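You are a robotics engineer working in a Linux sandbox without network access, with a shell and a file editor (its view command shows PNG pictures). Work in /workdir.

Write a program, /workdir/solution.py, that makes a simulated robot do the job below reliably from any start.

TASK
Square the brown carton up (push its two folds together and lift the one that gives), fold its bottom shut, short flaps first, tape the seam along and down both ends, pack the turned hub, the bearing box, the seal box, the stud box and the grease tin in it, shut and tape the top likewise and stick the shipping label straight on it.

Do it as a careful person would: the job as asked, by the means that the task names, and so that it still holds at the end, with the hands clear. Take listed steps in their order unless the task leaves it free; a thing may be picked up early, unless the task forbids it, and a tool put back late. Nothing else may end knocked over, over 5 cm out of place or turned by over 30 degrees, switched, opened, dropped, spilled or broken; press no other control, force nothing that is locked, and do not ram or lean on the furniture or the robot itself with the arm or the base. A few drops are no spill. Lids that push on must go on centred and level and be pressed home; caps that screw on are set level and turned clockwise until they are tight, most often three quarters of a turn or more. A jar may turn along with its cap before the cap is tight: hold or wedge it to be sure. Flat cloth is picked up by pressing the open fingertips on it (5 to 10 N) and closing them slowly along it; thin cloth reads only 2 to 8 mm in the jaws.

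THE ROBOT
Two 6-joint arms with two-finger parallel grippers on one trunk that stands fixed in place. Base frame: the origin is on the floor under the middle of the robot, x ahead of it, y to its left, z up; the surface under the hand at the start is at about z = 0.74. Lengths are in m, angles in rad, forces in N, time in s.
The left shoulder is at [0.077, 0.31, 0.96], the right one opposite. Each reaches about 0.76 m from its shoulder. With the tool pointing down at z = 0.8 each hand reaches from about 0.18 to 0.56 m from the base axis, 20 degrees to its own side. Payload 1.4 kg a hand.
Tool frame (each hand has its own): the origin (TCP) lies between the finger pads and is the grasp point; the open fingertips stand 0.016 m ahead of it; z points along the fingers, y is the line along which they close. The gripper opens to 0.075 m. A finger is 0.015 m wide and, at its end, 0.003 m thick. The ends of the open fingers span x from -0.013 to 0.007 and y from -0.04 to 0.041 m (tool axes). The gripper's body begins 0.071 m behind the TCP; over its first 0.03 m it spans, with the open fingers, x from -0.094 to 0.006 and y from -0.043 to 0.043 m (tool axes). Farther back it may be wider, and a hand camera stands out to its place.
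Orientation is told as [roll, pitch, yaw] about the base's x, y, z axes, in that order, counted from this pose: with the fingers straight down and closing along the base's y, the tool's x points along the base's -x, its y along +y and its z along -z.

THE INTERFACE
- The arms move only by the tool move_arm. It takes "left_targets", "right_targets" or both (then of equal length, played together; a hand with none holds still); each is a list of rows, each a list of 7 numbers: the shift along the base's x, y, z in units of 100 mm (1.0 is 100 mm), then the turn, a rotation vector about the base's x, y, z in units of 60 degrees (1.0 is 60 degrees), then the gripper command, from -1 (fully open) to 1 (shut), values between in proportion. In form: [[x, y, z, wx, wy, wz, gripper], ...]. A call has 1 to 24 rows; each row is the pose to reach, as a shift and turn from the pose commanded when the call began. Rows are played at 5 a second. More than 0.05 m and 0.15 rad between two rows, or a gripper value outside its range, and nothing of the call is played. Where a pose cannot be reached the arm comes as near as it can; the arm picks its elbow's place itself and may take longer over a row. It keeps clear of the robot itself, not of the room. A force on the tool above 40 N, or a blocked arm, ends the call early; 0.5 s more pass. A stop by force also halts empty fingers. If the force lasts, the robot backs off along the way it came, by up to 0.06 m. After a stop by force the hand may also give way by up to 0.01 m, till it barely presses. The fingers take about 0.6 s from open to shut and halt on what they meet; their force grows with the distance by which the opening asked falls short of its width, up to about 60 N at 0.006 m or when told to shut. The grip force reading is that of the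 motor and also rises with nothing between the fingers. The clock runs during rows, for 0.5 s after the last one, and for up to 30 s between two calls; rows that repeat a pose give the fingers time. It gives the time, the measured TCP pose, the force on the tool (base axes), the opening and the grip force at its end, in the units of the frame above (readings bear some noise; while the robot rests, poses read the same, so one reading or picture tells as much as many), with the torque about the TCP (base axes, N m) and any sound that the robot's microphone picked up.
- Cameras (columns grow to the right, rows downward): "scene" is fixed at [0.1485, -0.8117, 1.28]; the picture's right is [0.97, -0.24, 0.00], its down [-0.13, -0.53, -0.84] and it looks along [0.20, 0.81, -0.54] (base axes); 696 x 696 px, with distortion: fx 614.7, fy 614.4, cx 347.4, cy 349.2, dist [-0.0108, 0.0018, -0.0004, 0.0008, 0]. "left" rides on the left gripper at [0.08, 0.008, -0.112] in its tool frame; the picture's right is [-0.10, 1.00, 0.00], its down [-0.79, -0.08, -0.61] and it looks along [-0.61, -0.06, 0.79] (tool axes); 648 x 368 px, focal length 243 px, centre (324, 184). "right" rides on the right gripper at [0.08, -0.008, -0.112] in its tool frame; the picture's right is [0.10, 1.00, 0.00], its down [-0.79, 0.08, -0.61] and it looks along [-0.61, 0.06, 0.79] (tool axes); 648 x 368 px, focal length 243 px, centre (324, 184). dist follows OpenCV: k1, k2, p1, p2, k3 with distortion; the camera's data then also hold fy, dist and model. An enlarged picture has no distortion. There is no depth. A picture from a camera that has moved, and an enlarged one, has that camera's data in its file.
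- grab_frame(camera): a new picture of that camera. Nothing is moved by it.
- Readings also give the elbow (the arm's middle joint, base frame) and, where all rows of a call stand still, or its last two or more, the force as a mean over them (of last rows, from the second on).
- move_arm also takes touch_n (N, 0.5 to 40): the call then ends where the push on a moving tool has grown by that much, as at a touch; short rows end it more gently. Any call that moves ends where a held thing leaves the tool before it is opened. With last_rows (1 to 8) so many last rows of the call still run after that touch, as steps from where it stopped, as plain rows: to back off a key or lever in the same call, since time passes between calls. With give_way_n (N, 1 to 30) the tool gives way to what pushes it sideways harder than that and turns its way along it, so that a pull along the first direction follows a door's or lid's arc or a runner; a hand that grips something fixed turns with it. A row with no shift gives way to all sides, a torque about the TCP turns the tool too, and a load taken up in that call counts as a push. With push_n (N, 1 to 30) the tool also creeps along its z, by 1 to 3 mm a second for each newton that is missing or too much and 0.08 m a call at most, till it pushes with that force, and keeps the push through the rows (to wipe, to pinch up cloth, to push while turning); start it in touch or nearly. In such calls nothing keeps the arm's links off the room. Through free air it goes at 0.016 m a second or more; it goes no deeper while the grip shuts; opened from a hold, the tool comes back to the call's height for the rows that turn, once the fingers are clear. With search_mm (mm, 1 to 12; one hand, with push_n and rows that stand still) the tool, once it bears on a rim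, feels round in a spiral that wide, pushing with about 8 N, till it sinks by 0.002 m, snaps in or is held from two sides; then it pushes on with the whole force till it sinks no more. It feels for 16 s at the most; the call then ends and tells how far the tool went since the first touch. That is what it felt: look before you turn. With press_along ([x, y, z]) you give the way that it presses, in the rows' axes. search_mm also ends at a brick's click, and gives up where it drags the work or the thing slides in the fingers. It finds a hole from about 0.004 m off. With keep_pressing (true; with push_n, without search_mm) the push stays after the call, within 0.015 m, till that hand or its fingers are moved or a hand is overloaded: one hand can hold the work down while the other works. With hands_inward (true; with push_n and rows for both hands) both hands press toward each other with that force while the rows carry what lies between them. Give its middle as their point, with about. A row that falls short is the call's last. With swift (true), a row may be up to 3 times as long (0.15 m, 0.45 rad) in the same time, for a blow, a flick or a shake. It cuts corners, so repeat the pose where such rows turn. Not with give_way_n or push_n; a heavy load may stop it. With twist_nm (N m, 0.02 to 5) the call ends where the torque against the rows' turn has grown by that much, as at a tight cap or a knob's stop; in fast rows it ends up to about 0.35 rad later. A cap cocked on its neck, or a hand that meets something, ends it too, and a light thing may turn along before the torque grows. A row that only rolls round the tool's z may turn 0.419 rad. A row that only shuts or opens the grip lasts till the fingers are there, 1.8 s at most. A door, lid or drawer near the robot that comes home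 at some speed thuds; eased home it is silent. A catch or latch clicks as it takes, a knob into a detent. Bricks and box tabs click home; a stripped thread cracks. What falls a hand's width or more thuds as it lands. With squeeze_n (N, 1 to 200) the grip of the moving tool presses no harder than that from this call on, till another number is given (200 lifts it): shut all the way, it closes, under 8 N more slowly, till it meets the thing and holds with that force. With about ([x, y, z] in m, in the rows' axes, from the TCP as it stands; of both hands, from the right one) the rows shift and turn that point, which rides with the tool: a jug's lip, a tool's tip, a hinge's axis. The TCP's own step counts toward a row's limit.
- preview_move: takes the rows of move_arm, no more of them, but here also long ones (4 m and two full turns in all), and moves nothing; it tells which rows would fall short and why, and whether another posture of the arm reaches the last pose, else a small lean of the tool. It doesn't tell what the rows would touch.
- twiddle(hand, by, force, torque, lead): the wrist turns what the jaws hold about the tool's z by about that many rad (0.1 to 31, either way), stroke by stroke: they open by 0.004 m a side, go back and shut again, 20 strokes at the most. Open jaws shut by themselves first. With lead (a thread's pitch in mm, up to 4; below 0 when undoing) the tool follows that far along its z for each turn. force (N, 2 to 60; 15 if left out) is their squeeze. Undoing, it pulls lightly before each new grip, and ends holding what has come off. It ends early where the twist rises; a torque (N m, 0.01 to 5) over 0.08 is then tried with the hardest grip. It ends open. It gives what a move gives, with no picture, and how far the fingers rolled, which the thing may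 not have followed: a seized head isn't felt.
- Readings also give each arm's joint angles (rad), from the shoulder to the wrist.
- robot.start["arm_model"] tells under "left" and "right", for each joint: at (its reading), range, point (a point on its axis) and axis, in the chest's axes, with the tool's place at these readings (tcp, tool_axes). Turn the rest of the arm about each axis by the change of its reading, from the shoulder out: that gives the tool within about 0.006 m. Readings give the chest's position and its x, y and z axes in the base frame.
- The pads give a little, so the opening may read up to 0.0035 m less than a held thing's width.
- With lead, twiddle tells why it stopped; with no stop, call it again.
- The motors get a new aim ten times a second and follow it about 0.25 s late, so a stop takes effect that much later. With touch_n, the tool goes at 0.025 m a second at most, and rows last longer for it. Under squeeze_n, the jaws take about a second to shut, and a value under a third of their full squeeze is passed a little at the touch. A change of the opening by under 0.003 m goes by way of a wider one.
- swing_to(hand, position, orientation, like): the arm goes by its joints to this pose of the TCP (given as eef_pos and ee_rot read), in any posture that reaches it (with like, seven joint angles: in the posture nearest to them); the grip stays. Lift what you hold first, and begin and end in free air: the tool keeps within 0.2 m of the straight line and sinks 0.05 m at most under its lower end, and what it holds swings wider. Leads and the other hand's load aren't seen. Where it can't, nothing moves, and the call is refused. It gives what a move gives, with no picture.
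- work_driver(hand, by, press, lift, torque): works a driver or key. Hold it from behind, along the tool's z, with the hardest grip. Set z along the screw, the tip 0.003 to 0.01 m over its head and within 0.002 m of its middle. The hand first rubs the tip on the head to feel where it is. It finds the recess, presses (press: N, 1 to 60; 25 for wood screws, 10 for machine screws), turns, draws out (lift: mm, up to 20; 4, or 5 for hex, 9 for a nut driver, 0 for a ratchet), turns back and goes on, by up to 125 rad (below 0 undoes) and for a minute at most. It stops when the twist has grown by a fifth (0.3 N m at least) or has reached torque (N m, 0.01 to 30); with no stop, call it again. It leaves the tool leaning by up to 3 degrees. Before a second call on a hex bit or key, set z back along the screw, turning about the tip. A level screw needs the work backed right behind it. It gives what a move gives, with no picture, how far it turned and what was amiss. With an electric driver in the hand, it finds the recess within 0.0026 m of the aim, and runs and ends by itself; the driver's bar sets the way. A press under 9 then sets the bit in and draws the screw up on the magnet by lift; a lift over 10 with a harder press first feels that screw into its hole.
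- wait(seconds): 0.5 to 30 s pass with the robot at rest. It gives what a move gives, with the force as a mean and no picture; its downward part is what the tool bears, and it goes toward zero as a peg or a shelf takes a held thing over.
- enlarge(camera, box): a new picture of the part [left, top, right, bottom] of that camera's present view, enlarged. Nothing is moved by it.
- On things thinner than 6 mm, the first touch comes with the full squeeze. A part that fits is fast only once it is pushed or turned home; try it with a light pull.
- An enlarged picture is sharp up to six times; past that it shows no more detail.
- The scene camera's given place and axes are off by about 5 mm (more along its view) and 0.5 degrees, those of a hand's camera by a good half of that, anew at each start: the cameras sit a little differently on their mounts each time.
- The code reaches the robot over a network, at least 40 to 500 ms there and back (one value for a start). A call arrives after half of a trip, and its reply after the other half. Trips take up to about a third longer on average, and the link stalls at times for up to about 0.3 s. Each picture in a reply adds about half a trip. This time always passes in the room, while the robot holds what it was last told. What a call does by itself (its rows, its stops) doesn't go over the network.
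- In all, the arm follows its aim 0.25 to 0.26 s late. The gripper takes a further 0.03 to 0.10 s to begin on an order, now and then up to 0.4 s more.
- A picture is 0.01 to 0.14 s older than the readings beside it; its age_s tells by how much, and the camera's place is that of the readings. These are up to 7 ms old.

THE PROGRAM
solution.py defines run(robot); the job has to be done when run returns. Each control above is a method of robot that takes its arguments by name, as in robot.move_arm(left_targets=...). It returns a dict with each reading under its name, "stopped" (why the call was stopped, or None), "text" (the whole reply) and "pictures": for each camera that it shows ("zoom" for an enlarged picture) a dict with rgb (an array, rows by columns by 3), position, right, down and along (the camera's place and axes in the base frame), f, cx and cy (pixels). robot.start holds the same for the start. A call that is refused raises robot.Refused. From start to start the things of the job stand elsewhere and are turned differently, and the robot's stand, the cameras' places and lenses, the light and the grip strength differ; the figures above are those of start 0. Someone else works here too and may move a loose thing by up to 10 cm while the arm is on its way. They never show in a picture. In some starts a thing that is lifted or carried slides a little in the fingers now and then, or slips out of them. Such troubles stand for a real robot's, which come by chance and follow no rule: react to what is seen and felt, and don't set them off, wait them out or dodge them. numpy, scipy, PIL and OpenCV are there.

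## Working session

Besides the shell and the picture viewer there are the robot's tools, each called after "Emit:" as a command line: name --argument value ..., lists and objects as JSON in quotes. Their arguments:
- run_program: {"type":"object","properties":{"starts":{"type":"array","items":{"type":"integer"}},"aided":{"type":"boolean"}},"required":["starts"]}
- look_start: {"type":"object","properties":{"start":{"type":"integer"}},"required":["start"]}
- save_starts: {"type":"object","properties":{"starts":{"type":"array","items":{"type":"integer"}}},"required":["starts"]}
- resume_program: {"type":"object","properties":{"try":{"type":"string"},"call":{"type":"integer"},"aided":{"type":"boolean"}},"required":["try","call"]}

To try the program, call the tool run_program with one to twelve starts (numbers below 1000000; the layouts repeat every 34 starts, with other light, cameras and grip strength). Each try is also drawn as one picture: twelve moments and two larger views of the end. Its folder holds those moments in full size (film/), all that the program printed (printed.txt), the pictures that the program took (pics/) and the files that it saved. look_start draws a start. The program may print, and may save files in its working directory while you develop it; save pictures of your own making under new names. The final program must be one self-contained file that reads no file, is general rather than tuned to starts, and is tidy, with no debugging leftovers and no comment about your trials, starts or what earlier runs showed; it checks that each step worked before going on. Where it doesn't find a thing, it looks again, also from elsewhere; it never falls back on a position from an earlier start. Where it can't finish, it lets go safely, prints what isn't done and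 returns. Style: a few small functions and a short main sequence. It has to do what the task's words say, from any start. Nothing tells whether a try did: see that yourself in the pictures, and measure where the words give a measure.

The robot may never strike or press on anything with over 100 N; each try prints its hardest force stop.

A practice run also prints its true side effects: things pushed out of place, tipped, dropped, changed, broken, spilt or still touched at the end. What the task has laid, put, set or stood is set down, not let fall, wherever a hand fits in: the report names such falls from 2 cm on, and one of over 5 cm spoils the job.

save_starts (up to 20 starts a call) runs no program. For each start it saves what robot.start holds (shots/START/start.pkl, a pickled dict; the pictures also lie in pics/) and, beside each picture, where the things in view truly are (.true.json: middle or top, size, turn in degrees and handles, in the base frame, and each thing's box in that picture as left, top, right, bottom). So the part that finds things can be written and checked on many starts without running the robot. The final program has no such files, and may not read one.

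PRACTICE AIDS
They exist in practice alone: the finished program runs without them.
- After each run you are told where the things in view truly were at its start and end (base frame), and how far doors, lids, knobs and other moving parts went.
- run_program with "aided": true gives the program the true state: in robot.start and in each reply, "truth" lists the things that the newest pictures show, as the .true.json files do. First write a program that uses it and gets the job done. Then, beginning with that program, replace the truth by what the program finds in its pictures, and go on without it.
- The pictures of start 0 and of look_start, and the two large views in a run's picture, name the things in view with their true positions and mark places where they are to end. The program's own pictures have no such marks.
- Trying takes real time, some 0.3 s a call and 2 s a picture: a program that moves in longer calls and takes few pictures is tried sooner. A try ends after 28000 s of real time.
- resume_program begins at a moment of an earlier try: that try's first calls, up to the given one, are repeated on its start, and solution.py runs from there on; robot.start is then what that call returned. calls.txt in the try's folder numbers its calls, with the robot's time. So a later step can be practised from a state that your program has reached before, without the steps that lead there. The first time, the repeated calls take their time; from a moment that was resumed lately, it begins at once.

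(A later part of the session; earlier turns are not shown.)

```bash
cd /workdir && cat dev/core.py dev/rig.py
```

```text
from collections import namedtuple
from contextlib import suppress
from copy import copy

import numpy as np
import cv2
from scipy.ndimage import map_coordinates, uniform_filter1d
from scipy.sparse.csgraph import shortest_path
from scipy.spatial import ConvexHull
from scipy.spatial.transform import Rotation as Rot

TABLE = 0.74
DOWN = np.diag([-1.0, 1.0, -1.0])
X, Y, Z = np.eye(3)
OPEN, SHUT = -1.0, 1.0
FINGERTIP, WRIST, NO_LOAD = 0.016 * Z, 0.0437 * X + 0.1665 * Z, (0.0, np.zeros(3))
Aim = namedtuple('Aim', 'at R grip push', defaults=(None, None, None, np.zeros(3)))
Block = namedtuple('Block', 'at R half')
GRID = np.mgrid[-1:1:7j, -1:1:5j, -1:1:3j].reshape(3, -1).T
STIFFNESS, MOST_GIVE = np.array([80.0, 80.0, 80.0, 10.0, 10.0, 10.0]), 0.098


def vec(*a):
    return np.array(a, float)


def unit(v):
    return np.asarray(v, float) / np.linalg.norm(v)


def turn(axis, degrees):
    return Rot.from_rotvec(unit(axis) * np.radians(degrees)).as_matrix()


def rotvec(matrix):
    return Rot.from_matrix(matrix).as_rotvec()


def facing(heading, lean, roll=0.0):
    """Tool axes: fingers leaning from straight down toward a heading, rolled about themselves (degrees)."""
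    return turn(Z, heading) @ turn(Y, -lean) @ turn(Z, roll) @ DOWN


def heading(v):
    return np.degrees(np.arctan2(v[1], v[0]))


def sincos(degrees):
    return np.sin(np.radians(degrees)), np.cos(np.radians(degrees))


def gap(balls, blocks):
    """The least distance between balls (x, y, z, radius) and blocks."""
    at, R, half = map(np.array, zip(*blocks))
    beyond = np.abs((balls[:, :3] - at[:, None]) @ R) - half[:, None]
    return float((np.linalg.norm(np.maximum(beyond, 0), axis=2) - balls[:, 3]).min())


def clearance(blocks, others):
    """The least distance between two sets of blocks."""
    dots = lambda some: np.pad(np.vstack([at + (GRID * half) @ R.T for at, R, half in some]), ((0, 0), (0, 1)))
    return min(gap(dots(blocks), others), gap(dots(others), blocks))


def best_of(choices, ease, enough):
    """The first choice that is easy enough, or else the easiest; and its ease."""
    best, found = -np.inf, None
    for choice in choices:
        least = enough
        for value in ease(choice):
            least = min(least, value)
            if least <= best:
                break
        if least > best:
            best, found = least, choice
        if best >= enough:
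            break
    return found, best


class Spot:
    """A place on the table with a heading: u runs along it (a), v to its left (n), z up."""

    def __init__(self, at, degrees):
        self.at, self.heading, self.R = vec(at[0], at[1], TABLE), float(degrees), turn(Z, degrees)
        self.a, self.n = self.R[:, 0], self.R[:, 1]

    def __call__(self, u=0.0, v=0.0, z=0.0):
        return self.at + self.R @ (u, v, z)

    def block(self, size, u=0.0, v=0.0):
        return Block(self(u, v, size[2] / 2), self.R, vec(*size) / 2)

    def moved(self, u=0.0, v=0.0, degrees=0.0):
        return Spot(self(u, v), self.heading + degrees)

    def off(self, other):
        """How far apart two spots are, counting a turn by what it does 0.1 m from the middle."""
        return np.linalg.norm(self.at - other.at) + 0.1 * np.linalg.norm(self.a - other.a)

    def toward(self, other, share):
        return Spot(self.at + share * (other.at - self.at), self.heading + share * (other.heading - self.heading))


def jaws(width):
    """Gripper command for an opening in metres."""
    return float(np.clip(1 - 2 * width / 0.075, -1, 1))


def hand_balls(width):
    """Balls that fill a hand, in its own axes; the last two are the fingertips."""
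    body = [(-0.044, 0, -0.167, 0.038), (-0.044, 0, -0.125, 0.034), (0.08, 0, -0.112, 0.019), (0.035, 0, -0.112, 0.012)]
    body += [(x, y, -0.086, 0.02) for x in (-0.077, -0.044, -0.011) for y in (-0.026, 0.026)]
    fingers = ((-0.06, 0.01, -0.06, 0.015), (-0.012, 0.01, -0.055, 0.016), (-0.03, 0.005, -0.03, 0.011),
               (-0.005, 0.003, -0.02, 0.011), (-0.003, -0.003, 0.009, 0.007))
    return np.array(body + [(x, side * (width / 2 + out), z, r) for x, out, z, r in fingers for side in (1, -1)])


class Arm:
    """One arm: its readings, the pose last commanded and its kinematics."""

    def __init__(self, name, start):
        self.name = name
        model = start['arm_model'][name]
        real = [0, 1, 3, 4, 5, 6]
        chest, axes = vec(*start['chest position']), np.array(start['chest axes']).T
        self.zero = np.array(model['at'])[real]
        self.limits = np.array(model['range'])[real]
        self.points = np.array(model['point'])[real] @ axes.T + chest
        self.axes = np.array([unit(a) for a in np.array(model['axis'])[real] @ axes.T])
        self.home = (axes @ model['tcp'] + chest,
                     Rot.from_matrix(axes @ np.array(model['tool_axes']).T).as_matrix())
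        self.shoulder = vec(*self.points[0, :2], self.points[1, 2])
        self.offset, self.shift = np.zeros(6), np.zeros(3)
        self.read(start)
        self.tip, self.load, self.held, self.trim = FINGERTIP, NO_LOAD, np.zeros((0, 4)), np.zeros(6)
        self.reset(jaws(self.width))

    def read(self, reply):
        get = lambda key: np.array(reply[self.name + '_' + key], float)
        self.told = get('eef_pos'), Rot.from_euler('xyz', get('ee_rot')).as_matrix() @ DOWN
        self.force, self.width = get('force'), float(get('width'))
        self.q = get('joint angles')[[0, 1, 3, 4, 5, 6]]
        self.p, self.R = self.turned(self.told[0] + self.shift, self.told[1], self.q, self.offset)

    def chain(self, q):
        """Tool pose, and each joint's point and axis, at these joint angles."""
        R, t, points, axes = np.eye(3), np.zeros(3), [], []
        for point, axis, angle in zip(self.points, self.axes, q - self.zero):
            points.append(R @ point + t)
            axes.append(R @ axis)
            step = cv2.Rodrigues(axis * angle)[0]
            t = t + R @ (point - step @ point)
            R = R @ step
        return R @ self.home[0] + t, R @ self.home[1], np.array(points), np.array(axes)

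    @property
    def ends(self):
        """The true angles at which the joints' readings reach their limits."""
        return self.limits + self.offset[:, None]

    def levers(self, q):
        """How the tool shifts and turns with each joint."""
        p, _, points, axes = self.chain(q)
        return np.cross(axes, p - points).T, axes.T

    def turned(self, p, R, q, by):
        """A pose near the joint angles q, after the joints have turned by so much."""
        (here, faced), (there, turned) = self.chain(q)[:2], self.chain(q + by)[:2]
        return p + there - here, turned @ faced.T @ R

    def solve(self, p, R):
        """Joint angles for a pose, and how far (rad) the nearest joint stays from its end."""
        x, z = R[:, 0], R[:, 2]
        wrist = p - R @ WRIST - self.shoulder
        swing = np.arctan2(wrist[1], wrist[0])
        out = vec(np.cos(swing), np.sin(swing), 0)
        pitch = np.arctan2(-z[2], z @ out)
        far, high = wrist @ out - 0.0738 * np.cos(pitch) - 0.02, wrist[2] + 0.0738 * np.sin(pitch)
        stretch = (far ** 2 + high ** 2 - 0.264 ** 2 - 0.2522 ** 2) / (2 * 0.264 * 0.2522)
        bend = np.arccos(np.clip(stretch, -1, 1))
        upper = np.arctan2(high, far) + np.arctan2(0.2522 * np.sin(bend), 0.264 + 0.2522 * np.cos(bend))
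        side = np.sin(pitch) * out + np.cos(pitch) * Z
        mirror = np.sign(self.axes[0, 2])
        q = vec(mirror * swing, np.pi / 2 - upper, bend + 0.2402, pitch + upper - bend - 0.2402,
                np.pi / 2 - mirror * np.arcsin(np.clip(z @ np.cross(Z, out), -1, 1)),
                mirror * np.arctan2(np.cross(x, side) @ z, -side @ x))
        room = min((q - self.ends[:, 0]).min(), (self.ends[:, 1] - q).min(), bend - self.offset[2] - 0.15)
        return q, float(room if stretch < 1 else 1 - stretch - 0.15)

    def balls(self, q, grip):
        """Balls that fill the arm and what it holds; the last two are the fingertips."""
        p, R, points, _ = self.chain(q)
        wrist = p - R @ WRIST
        links = np.vstack([np.linspace(points[2], points[3], 5), (points[3] + points[4]) / 2, wrist + 0.065 * unit(points[4] - wrist)])
        hand = np.vstack([self.held, hand_balls(0.0375 * (1 - grip))])
        return np.vstack([np.c_[links, [0.04] * 6 + [0.034]], np.c_[p + hand[:, :3] @ R.T, hand[:, 3]]])

    def body(self, q, grip):
        """The same balls, with those of the upper arm before them."""
        points = self.chain(q)[2]
        return np.vstack([np.c_[np.linspace(points[1], points[2], 6)[:5], np.full(5, 0.04)], self.balls(q, grip)])

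    def confined(self, q, margin=0.0):
        return np.clip(q, *(self.ends + (margin, -margin)).T)

    def reachable(self, aim):
        """The aim with the tool turned as little as it takes to bring it within reach."""
        R = aim.R
        for _ in range(40):
            p = aim.at - R @ self.tip
            q, room = self.solve(p, R)
            if room >= 0.03:
                break
            if q[2] - self.offset[2] < 0.43:
                R = turn(np.cross(R[:, 2], aim.at - self.shoulder), 2) @ R
            else:
                R = self.chain(self.confined(q, 0.035))[1]
        return aim._replace(R=R)

    def tool(self, aim):
        """The tool's pose for an aim of the working tip."""
        return aim.at - aim.R @ self.tip, aim.R

    def command(self, aim):
        """The pose to command for an aim, allowing for the joints' offsets and how they give under load and push."""
        p, R = self.tool(aim)
        q = self.confined(self.solve(p, R)[0])
        points, axes = self.chain(q)[2:]
        loads = ((self.load[0] * Z, p + R @ self.load[1]), (aim.push, aim.at))
        give = sum(np.cross(axes, at - points) @ force for force, at in loads) / STIFFNESS
        give = give / max(np.linalg.norm(give @ np.cross(axes, p - points)) / MOST_GIVE, 1)
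        p, R = self.turned(p, R, q, self.confined(q + give, 0.015) - self.offset - q)
        return p - self.shift + self.trim[:3], Rot.from_rotvec(self.trim[3:]).as_matrix() @ R

    def work_with(self, tip, load=NO_LOAD, held=()):
        """From now on aims place this point of the tool; load is a weight and where it hangs, held its balls."""
        self.aim = self.aim._replace(at=self.aim.at + self.aim.R @ (tip - self.tip))
        self.tip, self.load, self.held = tip, load, np.reshape(held, (-1, 4))

    def reset(self, grip):
        self.aim, self.sent = Aim(self.at, self.R, grip), self.told

    @property
    def at(self):
        return self.p + self.R @ self.tip


class Camera:
    """A picture with the place of the camera that took it."""

    def __init__(self, picture):
        self.rgb = np.asarray(picture['rgb'])
        self.at = np.array(picture['position'], float)
        axes = np.array([picture[k] for k in ('right', 'down', 'along')], float).T
        self.R = Rot.from_matrix(axes).as_matrix()
        self.K = np.array([[picture['f'], 0, picture['cx']],
                           [0, picture.get('fy', picture['f']), picture['cy']], [0, 0, 1.0]])
        self.dist = np.array(picture.get('dist', np.zeros(5)), float)

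    def project(self, points):
        points = np.asarray(points, float)
        c = (points.reshape(-1, 3) - self.at) @ self.R
        x, y = (c[:, :2] / np.maximum(c[:, 2:], 1e-4)).T
        k1, k2, p1, p2, k3 = self.dist
        r2 = np.minimum(x * x + y * y, 4.0)
        gain = 1 + r2 * (k1 + r2 * (k2 + r2 * k3))
        u = x * gain + 2 * p1 * x * y + p2 * (r2 + 2 * x * x)
        v = y * gain + p1 * (r2 + 2 * y * y) + 2 * p2 * x * y
        uv = np.c_[u, v] * np.diag(self.K)[:2] + self.K[:2, 2] - 0.5
        return uv.reshape(points.shape[:-1] + (2,))

    def rays(self, pixels):
        pixels = np.asarray(pixels, float).reshape(-1, 1, 2) + 0.5
        flat = cv2.undistortPoints(pixels, self.K, self.dist).reshape(-1, 2)
        return np.c_[flat, np.ones(len(flat))] @ self.R.T

    def on_plane(self, pixels, z):
        rays = self.rays(pixels)
        return self.at + rays * ((z - self.at[2]) / rays[:, 2])[:, None]
class Stuck(Exception):
    """A step that cannot be done."""


class Upset(Stuck):
    """A step that went amiss and may be tried again."""


def blend(a, b, share):
    """The aim that share of the way from aim a to aim b."""
    R = Rot.from_rotvec(share * rotvec(b.R @ a.R.T)).as_matrix() @ a.R
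    return Aim(a.at + share * (b.at - a.at), R, b.grip, a.push + share * (b.push - a.push))


def after(last, aim):
    """An aim in which what was left out stays as it was."""
    return Aim(*(old if new is None else new for old, new in zip(last, aim)))


def steps_between(a, b, speed, spin):
    """How many rows it takes from one pose to another."""
    return int(np.ceil(5 * max(np.linalg.norm(b[0] - a[0]) / speed,
                               np.linalg.norm(rotvec(b[1] @ a[1].T)) / spin, 0.01)))


class Rig:
    """Both arms and the cameras."""

    def __init__(self, robot):
        self.robot = robot
        self.left, self.right = Arm('left', robot.start), Arm('right', robot.start)
        self.arms = (self.left, self.right)
        self.reply, self.eyes, self.goods, self.grasp = robot.start, Eyes(robot, self.arms), {}, None
        self.blocks = {'table': Block(vec(0.6, 0, TABLE - 0.1), np.eye(3), vec(0.4, 1, 0.1)),
                       'bench': Block(vec(0, 0, 0.77), np.eye(3), vec(0.165, 0.48, 0.1))}

    def note(self, reply):
        self.reply = reply
        for arm in self.arms:
            arm.read(reply)
        return reply

    def play(self, aims, **options):
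        """Play equally many aims for one or both arms as rows; a call that ends early is an upset."""
        rows, last = {arm: [] for arm in aims}, {arm: arm.sent for arm in aims}
        for step in zip(*aims.values()):
            step = [arm.reachable(aim) for arm, aim in zip(aims, step)]
            sent = {arm: arm.command(aim) for arm, aim in zip(aims, step)}
            count = max(steps_between(last[arm], sent[arm], 0.245, 0.74) for arm in aims)
            for arm, aim in zip(aims, step):
                ends = [Aim(*pose, aim.grip, aim.push) for pose in (last[arm], sent[arm])]
                rows[arm] += [(blend(*ends, (k + 1) / count), aim) for k in range(count)]
            last = sent
        for first in range(0, len(rows[arm]), 24):
            targets = {arm.name + '_targets': [
                [*((row.at - arm.sent[0]) * 10).tolist(), *(rotvec(row.R @ arm.sent[1].T) / np.radians(60)).tolist(),
                 row.grip] for row, _ in part[first:first + 24]] for arm, part in rows.items()}
            reply = self.note(self.robot.move_arm(**targets, **options))
            for arm, part in rows.items():
                row, arm.aim = part[first:first + 24][-1]
                arm.sent = row[:2]
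                self.trace(arm, reply)  # DEV
            trouble = reply['stopped'] or next((key for key in reply if 'out of reach' in key or 'leant on' in key), None)
            if trouble:
                for arm in rows:
                    self.relax(arm)
                raise Upset(trouble)

    def relax(self, arm):
        """Command an arm to stand where it is, so that the next rows start from a known pose."""
        with suppress(self.robot.Refused):
            angles = Rot.from_matrix(arm.told[1] @ DOWN).as_euler('xyz')
            told = arm.told
            self.note(self.robot.swing_to(hand=arm.name, position=arm.told[0].tolist(), orientation=angles.tolist(),
                                          like=np.insert(arm.q, 2, 0).tolist()))
        arm.reset(arm.aim.grip)
        arm.sent, arm.trim = told, np.zeros(6)
        self.trace(arm, self.reply)  # DEV

    def follow(self, paths, speed=0.2, spin=0.7, hold=0, **options):
        """Move arms together in straight lines through equally many aims each."""
        aims = {arm: [arm.aim] for arm in paths}
        for step in zip(*paths.values()):
            legs = {arm: (aims[arm][-1], after(aims[arm][-1], to)) for arm, to in zip(paths, step)}
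            count = max(steps_between(arm.command(a), arm.command(b), speed, spin) for arm, (a, b) in legs.items())
            for arm, (a, b) in legs.items():
                aims[arm] += [blend(a, b, (k + 1) / count) for k in range(count)]
        self.play({arm: part[1:] + part[-1:] * hold for arm, part in aims.items()}, **options)

    def others(self, but=()):
        return [block for name, block in self.blocks.items() if name not in but]

    def ease(self, arm, aim, blocks):
        """How freely an arm stands at an aim: the room of its joints (rad) or of its body (dm), whichever is less."""
        q, room = arm.solve(*arm.tool(aim))
        if room < 0:
            return room
        sent = arm.solve(*arm.command(aim))[0] if aim.push.any() else q - arm.offset
        return min(room, 10 * gap(arm.balls(q, aim.grip)[:-2], blocks), 10 * gap(arm.balls(sent, aim.grip), [self.blocks['bench']]))

    def easiest(self, arm, styles, aims, blocks, enough):
        """Of several styles, each of which gives some aims, the first easy enough or else the easiest; and its ease."""
        return best_of(styles, lambda style: (self.ease(arm, aim, blocks) for aim in aims(style)), enough)

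    def partner(self, arm, margin=0.0):
        """Blocks that fill the other arm."""
        other = self.arms[arm is self.left]
        balls = other.body(other.q, SHUT)[1:len(other.held) + 22:2]
        return [Block(ball[:3], np.eye(3), np.full(3, ball[3] + margin)) for ball in balls]

    def apart(self, *aims):
        """How far (dm) the two arms stay from each other at their aims."""
        left, right = (arm.body(arm.solve(*arm.tool(aim))[0], aim.grip) for arm, aim in zip(self.arms, aims))
        return 10 * (np.linalg.norm(left[:, None, :3] - right[:, :3], axis=2) - left[:, 3:] - right[:, 3]).min()

    def route(self, arm, goal, margin):
        """Joint angles that lead an arm round the known things and the other arm to a goal."""
        blocks = self.others() + self.partner(arm, margin)
        ends = (arm.aim, goal)
        vias = [arm.reachable(aim._replace(at=aim.at + up * Z - back * aim.R[:, 2]))
                for aim in ends for up, back in ((0.05, 0), (0.11, 0), (0.18, 0), (0.02, 0.06), (0.1, 0.08))]
        vias += [Aim(arm.shoulder + (x, y, 0.08), facing(np.degrees(np.arctan2(y, x)), 35))
                 for x, y in ((0.36, 0), (0.3, -0.2), (0.3, 0.2))]
        nodes = np.array([arm.confined(arm.solve(*arm.tool(aim))[0], 0.03) for aim in (*ends, *vias)])
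        room = lambda q: gap(arm.balls(q, goal.grip), blocks)
        need = np.minimum([room(q) - 0.003 for q in nodes[:2]], 0.025)
        cost = np.linalg.norm((nodes[:, None] - nodes) * (2, 2, 2, 1, 1, 0.5), axis=2) + 0.2
        tried = set()
        while True:
            before = shortest_path(cost, indices=1, return_predecessors=True)[1]
            way = [0]
            while way[-1] != 1:
                way.append(before[way[-1]])
            fresh = [leg for leg in zip(way, way[1:]) if leg not in tried]
            if not fresh:
                return nodes[way]
            for i, j in fresh:
                tried |= {(i, j), (j, i)}
                steps = np.linspace(nodes[i], nodes[j], int(cost[i, j] / 0.1) + 2)
                wanted = np.min([need[k] + 0.06 * np.linalg.norm(steps - nodes[k], axis=1) for k in (0, 1)], axis=0)
                lack = (np.minimum(wanted, 0.025) - [room(q) for q in steps]).max()
                cost[i, j] = cost[j, i] = cost[i, j] + 2000 * max(lack, 0)

    def travel(self, goals):
        """Move arms through free air, one after the other and by their joints, which keeps the way within reach."""
        goals = {arm: arm.reachable(after(arm.aim, goal)) for arm, goal in goals.items()}
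        crowded = lambda arm: -gap(arm.balls(arm.solve(*arm.tool(goals[arm]))[0], SHUT), self.partner(arm))
        for arm in sorted(goals, key=crowded):
            goal = goals[arm]
            for margin in (0.01, 0.04, 0.07):
                way = self.route(arm, goal, margin)
                poses = [arm.chain(q)[:2] for a, b in zip(way, way[1:])
                         for q in np.linspace(a, b, int(np.abs((b - a) * (1.4, 1.4, 1.4, 1, 1, 1)).max() / 0.13) + 2)[1:]]
                arm.trim = np.zeros(6)
                try:
                    self.play({arm: [Aim(p + R @ arm.tip, R, goal.grip) for p, R in poses[:-1]] + [goal]})
                    break
                except Upset as trouble:
                    if margin > 0.05 or 'out of reach' not in str(trouble):
                        raise

    def go(self, arm, at=None, R=None, grip=None, push=np.zeros(3), **options):
        self.follow({arm: [Aim(at, R, grip, push)]}, **options)

    def shift(self, arm, by, **options):
        self.go(arm, arm.aim.at + by, **options)

    def steer(self, arm, *ways):
        """Allow, in the next moves, for how far an arm has strayed along directions in which nothing holds it."""
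        arm.trim = arm.trim + 0.7 * np.r_[sum(((arm.aim.at - arm.at) @ way) * way for way in ways), np.zeros(3)]

    def settle(self, *arms, within=0.0015, tries=3):
        """Take out sag and friction, so that arms in free air stand where they were sent."""
        for _ in range(tries):
            off = {arm: np.r_[arm.tool(arm.aim)[0] - arm.p, rotvec(arm.aim.R @ arm.R.T)] for arm in arms}
            off = {arm: error for arm, error in off.items()
                   if np.linalg.norm(error[:3]) > within or np.linalg.norm(error[3:]) > 0.025}
            if not off:
                return
            for arm, error in off.items():
                arm.trim = arm.trim + 0.8 * error
            self.play({arm: [arm.aim] for arm in off})
```

```bash
cd /workdir && cat dev/box.py
```

```text
def park(rig, *arms):
    homes = {arm: Aim(arm.shoulder + (0.3, 0.2 * arm.shoulder[1], 0.06), facing(0, 20), OPEN) for arm in arms}
    rig.travel({arm: home for arm, home in homes.items() if np.linalg.norm(arm.at - home.at) > 0.03})


def arrive(rig, goals):
    """Bring the hands near the carton and make sure that it still stands where it stood."""
    before = rig.carton.spot
    rig.travel(goals)
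    if see_carton(rig).spot.off(before) > 0.025:
        raise Upset('the carton has been moved')
    return rig.carton


def withdraw(rig):
    """Draw the hands back and up from whatever they touch; a hand that has lost its load counts as empty."""
    for arm in rig.arms:
        if not len(arm.held) or arm.load[0] and arm.width < 0.008:
            arm.work_with(FINGERTIP)
            rig.grasp = rig.grasp if arm is rig.left else None
        back = arm.at + 0.01 * Z - 0.04 * arm.R[:, 2] * (not len(arm.held))
        with suppress(Upset):
            rig.follow({arm: [Aim(arm.at), Aim(back), Aim(back + 0.06 * Z)]}, speed=0.08)


def until(rig, task, done, step, tries=5):
    """Repeat a step till it has done its work."""
    for _ in range(tries):
        if done():
            return
        try:
            step()
        except Upset as trouble:
            log('note', task, trouble)  # DEV
            withdraw(rig)
            see_carton(rig, rig.carton, *rig.carton.variants())
    if not done():
        raise Stuck(f'could not {task}')


def drag_flat(rig, goal):
    """Slide the flat carton under two fingertips."""
    L, R = rig.arms
    flat, holds = rig.carton.base, {L: (-0.06, facing(-50, 35)), R: (0.17, facing(15, 25))}
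    pull = lambda u: 2.5 * (goal(u) - flat(u)) / max(np.linalg.norm(goal(u) - flat(u)), 0.02)
    aims = lambda spot, z, press=0, drag=0: {
        arm: Aim(spot(u, 0, z), faced, SHUT, drag * pull(u) - press * Z) for arm, (u, faced) in holds.items()}
    both = lambda steps, **how: rig.follow({arm: [step[arm] for step in steps] for arm in holds}, **how)
    flat = arrive(rig, aims(flat, 0.06)).base
    both([aims(flat, 0.03)])
    rig.settle(L, R)
    both([aims(flat, 0.013), aims(flat, 0.013, 6)], speed=0.06, hold=1)
    both([aims(flat.toward(goal, s), 0.013, 6, 1) for s in np.linspace(0, 1, 6)], speed=0.07, hold=1)
    both([aims(goal, 0.013, 6), aims(goal, 0.016), aims(goal, 0.07)], speed=0.1)
    see_carton(rig, flat_carton(goal), flat_carton(flat))


def opening_hands(rig, flat, gaping):
    """How the left hand is to pin the lip and the right one to lift the fold, and how easy that is."""
    L, R = rig.arms
    near = rig.others(('table', 'carton'))
    pins = [(lean, off) for off in (15, 25, 35, 45, 55) for lean in ((38, 34, 30, 42) if gaping else (28, 24, 33))]
    pin = lambda style: facing(flat.heading + 90 - style[1], style[0], -90)
    hook = lambda lean: facing(flat.heading + 175, lean, -90)
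    style, left = rig.easiest(L, pins, lambda s: [Aim(flat(0.018, -0.132, 0.02), pin(s), SHUT), Aim(flat(0.018, -0.105), pin(s), SHUT, -14 * Z)], near, 0.08)
    lean, right = rig.easiest(R, (38, 33, 28, 23), lambda s: [Aim(flat(u, -0.03, z), hook(s), jaws(0.04)) for u, z in ((0.3, 0), (0, 0.09))], near, 0.15)
    return pin(style), hook(lean), min(left, right)


def swing_open(rig):
    """Pin the lower flap with the left hand; the right pushes the right fold in and lifts it.

    Of a flat carton only a narrow lip can be pinned, so it is opened a little. Once it gapes, it is opened fully."""
    L, R = rig.arms
    flat, wall = rig.carton.base, rig.carton.wall
    gaping = wall > 5
    arc = lambda angle, r: hinge + r * (sincos(angle)[0] * Z + sincos(angle)[1] * flat.a)
    pin, hook, ease = opening_hands(rig, flat, gaping)
    log('hook', np.degrees(np.arccos(-hook[2, 2])).round(), 'pin', np.degrees(np.arccos(-pin[2, 2])).round(), heading(pin[:, 2]).round(), round(ease, 2))  # DEV
    R.work_with(FINGERTIP - 0.02 * Y)
    hinge = flat(0.105, -0.03)
    flat = arrive(rig, {L: Aim(flat(0.018, -0.132, 0.06), pin, SHUT), R: Aim(arc(max(wall - 25, 0), 0.175) + 0.07 * Z, hook, jaws(0.04))}).base
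    lip, hinge, n = flat(0.018, -0.132), flat(0.105, -0.03), flat.n
    fold = arc(max(wall - 25, 0), 0.175)
    rig.follow({L: [Aim(lip + 0.02 * Z)], R: [Aim(fold + 0.02 * Z)]}, speed=0.1)
    rig.settle(L, R)
    if gaping:
        lip[2], hinge[2] = rig.floors
        rig.follow({L: [Aim(lip + 0.012 * Z), Aim(lip + 0.028 * n + 0.01 * Z)], R: [Aim(arc(max(wall - 25, 2), 0.175))] * 2}, speed=0.05)
        rig.settle(L, within=0.002)
        hold = lip + 0.03 * n + 0.002 * Z
        rig.go(L, hold, push=-14 * Z, speed=0.03, spin=0.15, hold=1)
    else:
        rig.follow({L: [Aim(lip, push=-2 * Z)], R: [Aim(fold, push=-2 * Z)]}, speed=0.03, hold=1)
        lip[2], hinge[2] = rig.floors = L.at[2], R.at[2]
        rig.follow({L: [Aim(lip + 0.02 * Z), Aim(lip + 0.005 * Z)], R: [Aim(arc(0, 0.175) + 0.025 * Z)] * 2}, speed=0.04)
        rig.settle(L, within=0.001)
        hold = lip + 0.028 * n + 0.002 * Z
        rig.follow({L: [Aim(lip + 0.016 * n + 0.005 * Z), Aim(lip + 0.028 * n, push=n - 3 * Z), Aim(hold, push=n - 13 * Z)]},
                   speed=0.03, spin=0.15, hold=1)
    log('lip height', 1000 * (L.at[2] - lip[2]), rig.floors)  # DEV
    flat = see_carton(rig).base
    hinge = flat(0.105, -0.03, hinge[2] - TABLE)
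    inward = unit((L.at - arc(0, 0.15)) * (1, 1, 0))
    if gaping:
        steps = [(max(wall - 25, 2), 0.165, 0)] + [(angle, 0.139, 2) for angle in np.arange(max(wall - 10, 4), 66, 5)]
        steps += [(angle, 0.135, 3) for angle in range(70, 141, 10)]
        rig.follow({L: [Aim(hold, push=-14 * Z - 0.7 * push * inward) for _, _, push in steps],
                    R: [Aim(arc(angle, r), push=push * inward) for angle, r, push in steps]}, speed=0.06, hold=1)
        shot(rig, 'max', flat(0, 0, .05))  # DEV
        rig.robot.wait(seconds=5)
        back = [arc(angle, 0.135) for angle in range(130, 69, -10)] + [arc(60, 0.15), arc(60, 0.17), arc(60, 0.2)]
    else:
        rig.follow({R: [Aim(arc(0, 0.17) + 0.02 * Z), Aim(arc(0, 0.17), push=-Z),
                        Aim(arc(0, 0.143), push=3 * inward - Z)]}, speed=0.04, hold=1)
        hinge = R.at - 0.148 * flat.a
        rig.follow({R: [Aim(arc(angle, 0.145), push=2.5 * inward) for angle in range(5, 36, 5)]}, speed=0.03, hold=5)
        shot(rig, 'gape', flat(0, 0, .05))  # DEV
        back = [arc(15, 0.148), arc(8, 0.165), arc(15, 0.18)]
    rig.follow({R: [Aim(at) for at in back], L: [Aim(hold, push=-13 * Z)] * len(back)}, speed=0.08)
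    rig.follow({L: [Aim(L.at + 0.006 * Z - 0.003 * n), Aim(lip + 0.02 * Z), Aim(lip + 0.06 * Z)]}, speed=0.08)
    R.work_with(FINGERTIP)
    see_carton(rig, *map(rig.carton.opened, (75, 45, 15) if gaping else (12, 2)))


def square(rig):
    def step():
        if rig.carton.wall <= 5 and rig.carton.base.off(rig.opening) > 0.02:
            drag_flat(rig, rig.opening)
        else:
            swing_open(rig)
    until(rig, 'square the carton up', lambda: rig.carton.wall > 62, step, 9)


class Carry:
    """A way to clamp the carton's end walls, lift it, roll it about its length and set it down as the goal shows.

    The left hand's two fingertips turn the carton; the right hand's tip is the pivot."""

    def __init__(self, rig, carton, goal):
        self.carton, self.goal, self.roll = carton, goal, 90 * (carton.standing != goal.standing)
        marks = [(0, 0.035), (1, 0.035)] + [(share, 0) for share in np.linspace(0, 1, 7)]
        middle = (carton.spot.heading + goal.spot.heading) / 2 + 180
        spins = sorted(range(-105, 121, 15), key=lambda spin: abs(spin - self.roll))
        styles = ([(0, lean, spin) for spin in spins for lean in (65, 75, 55, 88)],
                  [(middle - off, lean, spin) for off in (0, 15, 30, 45, 60) for lean in (60, 50, 70) for spin in (0, -45, 45, -90, 90)])
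        near = [rig.others(['carton']) + [Block(spot(0, 0, z), spot.R, vec(0.098, 0.14, 0.14))]
                for spot, _, z in (self.place(share) for share, _ in marks)]
        self.styles, self.ease = {}, np.inf
        for arm, choices in zip(rig.arms, styles):
            eases = lambda style: (rig.ease(arm, self.aim(arm, style, *mark), blocks) for mark, blocks in zip(marks, near))
            self.styles[arm], ease = best_of(choices, eases, 0.15)
            self.ease = min(self.ease, ease)

    def place(self, share):
        done = np.clip(1.5 * share - 0.25, 0, 1)
        sine, cosine = sincos(self.roll * done)
        height = self.carton.middle * cosine + self.goal.middle * sine + (0.025 if self.roll else 0.012) * min(1, 6 * share, 6 - 6 * share)
        return self.carton.spot.toward(self.goal.spot, done), self.roll * done, height

    def aim(self, arm, style, share, away=0.0, press=0.0):
        spot, turned, z = self.place(share)
        if arm.name == 'left':
            faced = turn(spot.a, style[2] - turned) @ facing(spot.heading, style[1])
            return Aim(spot(-LONG / 2 - away, 0, z), faced, jaws(0.06), press * spot.a)
        return Aim(spot(LONG / 2 + away, 0, z), facing(*style), SHUT, -press * spot.a)


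def carry(rig, goal):
    way, force = Carry(rig, rig.carton, goal), 4.5 if rig.goods else 7
    log('carry', list(way.styles.values()), '%.2f' % way.ease)  # DEV
    both = lambda steps, **how: rig.follow({arm: [way.aim(arm, style, *s) for s in steps] for arm, style in way.styles.items()}, **how)
    way.carton = arrive(rig, {arm: way.aim(arm, style, 0, 0.035) for arm, style in way.styles.items()})
    both([(0, 0.02)])
    rig.settle(*rig.arms)
    both([(0, 0.002), (0, 0, force)], speed=0.04, hold=1)
    try:
        both([(share, 0, force) for share in np.linspace(0, 1, 19)[1:]], speed=0.1, spin=0.5, hold=1)
        shot(rig, 'down', goal.spot(0, 0, .1))  # DEV
        both([(1, 0.002), (1, 0.035)], speed=0.05)
    except Upset as trouble:
        log('note carry', trouble)  # DEV
        withdraw(rig)
    see_carton(rig, goal, way.carton)


def bring(rig, station):
    """Have the standing carton at a station, its walls square."""
    there = lambda: rig.carton.spot.off(station) < 0.03 and abs(rig.carton.wall - 90) < 7
    until(rig, 'move the carton', there, lambda: carry(rig, rig.carton._replace(spot=station, wall=90)), 3)


def roll_over(rig, station):
    """Give the carton a quarter turn about its length, so that the side toward the robot comes up."""
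    was = rig.carton.standing
    until(rig, 'turn the carton over', lambda: rig.carton.standing != was, lambda: carry(rig, rig.carton.rolled(station)), 3)


def flap_tip(hinge, out, angle, lever):
    """A point on a flap that is folded inward by an angle."""
    sine, cosine = sincos(angle)
    return hinge + lever * (cosine * Z - sine * out)


def short_aim(carton, arm, style, angle, effort=0.85, lever=0.06):
    """The aim for a fingertip on a short flap at an angle; it pushes inward, or outward if the effort is negative."""
    out, (sine, cosine) = carton.spot.a * (-1 if arm.name == 'left' else 1), sincos(angle)
    force = effort * (angle * effort >= 0) * min(2.5 + 0.058 * abs(angle), 7)
    faced = facing(heading(-out) + style[0], np.interp(angle, (0, 135), (style[1], 30)) if effort >= 0 else style[1] - 18, style[2])
    return Aim(flap_tip(carton.spot(0, 0.008, carton.rim) + 0.107 * out, out, angle, lever), faced, SHUT, -force * (cosine * out + sine * Z))


def short_styles(rig, carton, poses=((-25,), (30,), (70,), (140,))):
    near = rig.others(['carton']) + [carton.spot.block((LONG - 0.01, WIDE - 0.01, carton.rim - 0.05))]
    return {arm: rig.easiest(arm, [(off, lean, roll) for off in offs for lean in (55, 45, 35) for roll in (0, -20, 20)],
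                             lambda style: [short_aim(carton, arm, style, *pose) for pose in poses], near, 0.06)
            for arm, offs in zip(rig.arms, ((0, 10, 20), (0, -10, -20, -30, -40)))}


def work_short(rig, start, ready, bend, dwell, leave, outcomes):
    """Bend both short flaps at once, so that the pushes cancel, and keep them bent for a while."""
    styles = short_styles(rig, rig.carton, [ready] + bend[::2])
    log('fold', list(styles.values()))  # DEV
    aims = lambda pose: {arm: short_aim(rig.carton, arm, style, *pose) for arm, (style, _) in styles.items()}
    both = lambda poses, **how: rig.follow({arm: [aims(pose)[arm] for pose in poses] for arm in rig.arms}, **how)
    arrive(rig, aims(start))
    both([ready], speed=0.12)
    rig.settle(*rig.arms)
    both(bend, speed=0.06, spin=0.3, hold=1)
    rig.robot.wait(seconds=dwell)
    shot(rig, 'max', rig.carton.spot(0, 0, .1))  # DEV
    both(leave, speed=0.1)
    see_carton(rig, *(rig.carton.bent((1, 3), angle) for angle in outcomes))


def fold_short(rig):
    """The short flaps spring back, so they are folded well past level."""
    bring(rig, rig.folding)
    first = min(rig.carton.flaps[1], rig.carton.flaps[3], 0)
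    work_short(rig, (first - 15, 0, 0.11), (first - 25,), [(angle,) for angle in (*np.arange(first, 55, 15), 60, 80, 100, 120, 140)],
               6, [(120, 0), (90, 0), (60, 0), (30, 0), (15, 0, 0.1)], (88, 60, 20))


def spread_short(rig):
    """Bend the short flaps outward, so that a hand fits in."""
    bring(rig, rig.folding)
    first, idle = max(rig.carton.flaps[1], rig.carton.flaps[3], 0), -1e-3
    work_short(rig, (first + 20, idle, 0.11), (first + 30, idle), [(angle, -0.6) for angle in np.linspace(first, -80, 6)],
               2, [(-50, idle), (-20, idle), (10, idle), (10, idle, 0.11)], (-35, -10))


def long_aim(hinge, out, style, angle, lever=0.06):
    aside = np.interp(angle, (50, 90), (0, 0.025)) * np.cross(Z, out)
    faced = facing(heading(-out) + style[0], np.interp(angle, (0, 70), (style[1], 42)), style[2])
    return Aim(flap_tip(hinge, out, angle, lever) + aside, faced, SHUT)


def long_styles(rig, carton):
    near = rig.others(['carton']) + [carton.spot.block((LONG - 0.01, WIDE - 0.01, carton.middle))]
    aims = lambda side: lambda style: [long_aim(carton.spot(0, 0.08 * side, carton.rim), side * carton.spot.n, style, angle) for angle in (-25, 30, 90)]
    styles = [(off, lean, roll) for off in (45, 55, 65, 35) for lean in (55, 45, 65) for roll in (0, -20, 20)]
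    return {arm: rig.easiest(arm, styles, aims(side), near, 0.06) for arm, side in zip(rig.arms, (1, -1))}


def fold_long(rig):
    """Crease the far flap while the right hand backs the carton, then the near one while the left holds it down."""
    L, R = rig.arms
    bring(rig, rig.taping)
    styles, box = long_styles(rig, rig.carton), rig.carton.spot
    log('fold', list(styles.values()))  # DEV
    n, outs = box.n, {L: box.n, R: -box.n}
    hinges_of = lambda carton: {arm: carton.spot(0, 0, carton.rim + 0.003) + 0.08 * out for arm, out in outs.items()}
    aim = lambda arm, *pose: long_aim(hinges[arm], outs[arm], styles[arm][0], *pose)
    backing = lambda *pose: aim(R, *pose)._replace(R=facing(box.heading + 110, 55))

    def fold(worker, helper, hold, give):
        out, angle, force, lever, start = outs[worker], 0.0, 4.5, 0.055, hinges[worker] - (helper.at @ n) * n
        for _ in range(10):
            sine, cosine = sincos(angle)
            hinge = lambda: start + (helper.at @ n) * n - give * (0.3 + 0.7 * cosine) * out
            hinges[worker] = hinge()
            rig.follow({worker: [aim(worker, min(angle + 22, 90), lever)._replace(push=-force * (cosine * out + sine * Z))],
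                        helper: [hold._replace(push=hold.push + force * cosine * out)]}, speed=0.06, hold=1)
            reach = worker.at - hinge()
            before, angle = angle, max(np.degrees(np.arctan2(-reach @ out, reach[2])), 0)
            log('note %.0f %.0f r%.3f' % (angle, force, np.hypot(reach @ out, reach[2])))  # DEV
            if angle > 80:
                return
            force = min(force + (2 if angle < before + 10 else 0.8), 13)
            lever = np.clip(lever + 0.6 * (0.058 - np.hypot(reach @ out, reach[2])), 0.035, 0.068)

    hinges = hinges_of(rig.carton)
    hinges = hinges_of(arrive(rig, {L: aim(L, -15, 0.11), R: backing(-50, 0.05)}))
    rig.follow({L: [aim(L, -25)], R: [backing(-45, 0.035)]}, speed=0.12)
    rig.settle(L, R)
    rig.follow({L: [aim(L, 0)._replace(push=-2 * n)], R: [backing(0, 0.025)._replace(push=2 * n)]}, speed=0.05, hold=1)
    hinges[L] = hinges[L] + ((R.at - R.aim.at) @ n) * n
    fold(L, R, Aim(R.aim.at), 0.014)
    hinges[R] = hinges[L] - 0.16 * n
    pin = aim(L, 90, 0.05)._replace(push=-(14 if rig.goods else 10) * Z)
    rig.follow({L: [pin] * 2, R: [backing(-40, 0.045), aim(R, -15)]}, speed=0.08)
    fold(R, L, pin, 0.006)
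    rig.robot.wait(seconds=4)
    shot(rig, 'folded', box(0, 0, .15), .35)  # DEV
    rig.follow({arm: [aim(arm, *pose) for pose in ((75,), (50,), (20, 0.1))] for arm in rig.arms}, speed=0.1)
    see_carton(rig, *(rig.carton.bent((0, 2), angles) for angles in ((50, 50), (10, 50), (10, 10))))


def fold_shorts(rig):
    until(rig, 'fold the short flaps', lambda: min(rig.carton.flaps[[1, 3]]) > 79, lambda: fold_short(rig), 4)


def fold_longs(rig):
    until(rig, 'fold the long flaps', lambda: min(rig.carton.flaps[[0, 2]]) > 41, lambda: fold_long(rig), 4)
```

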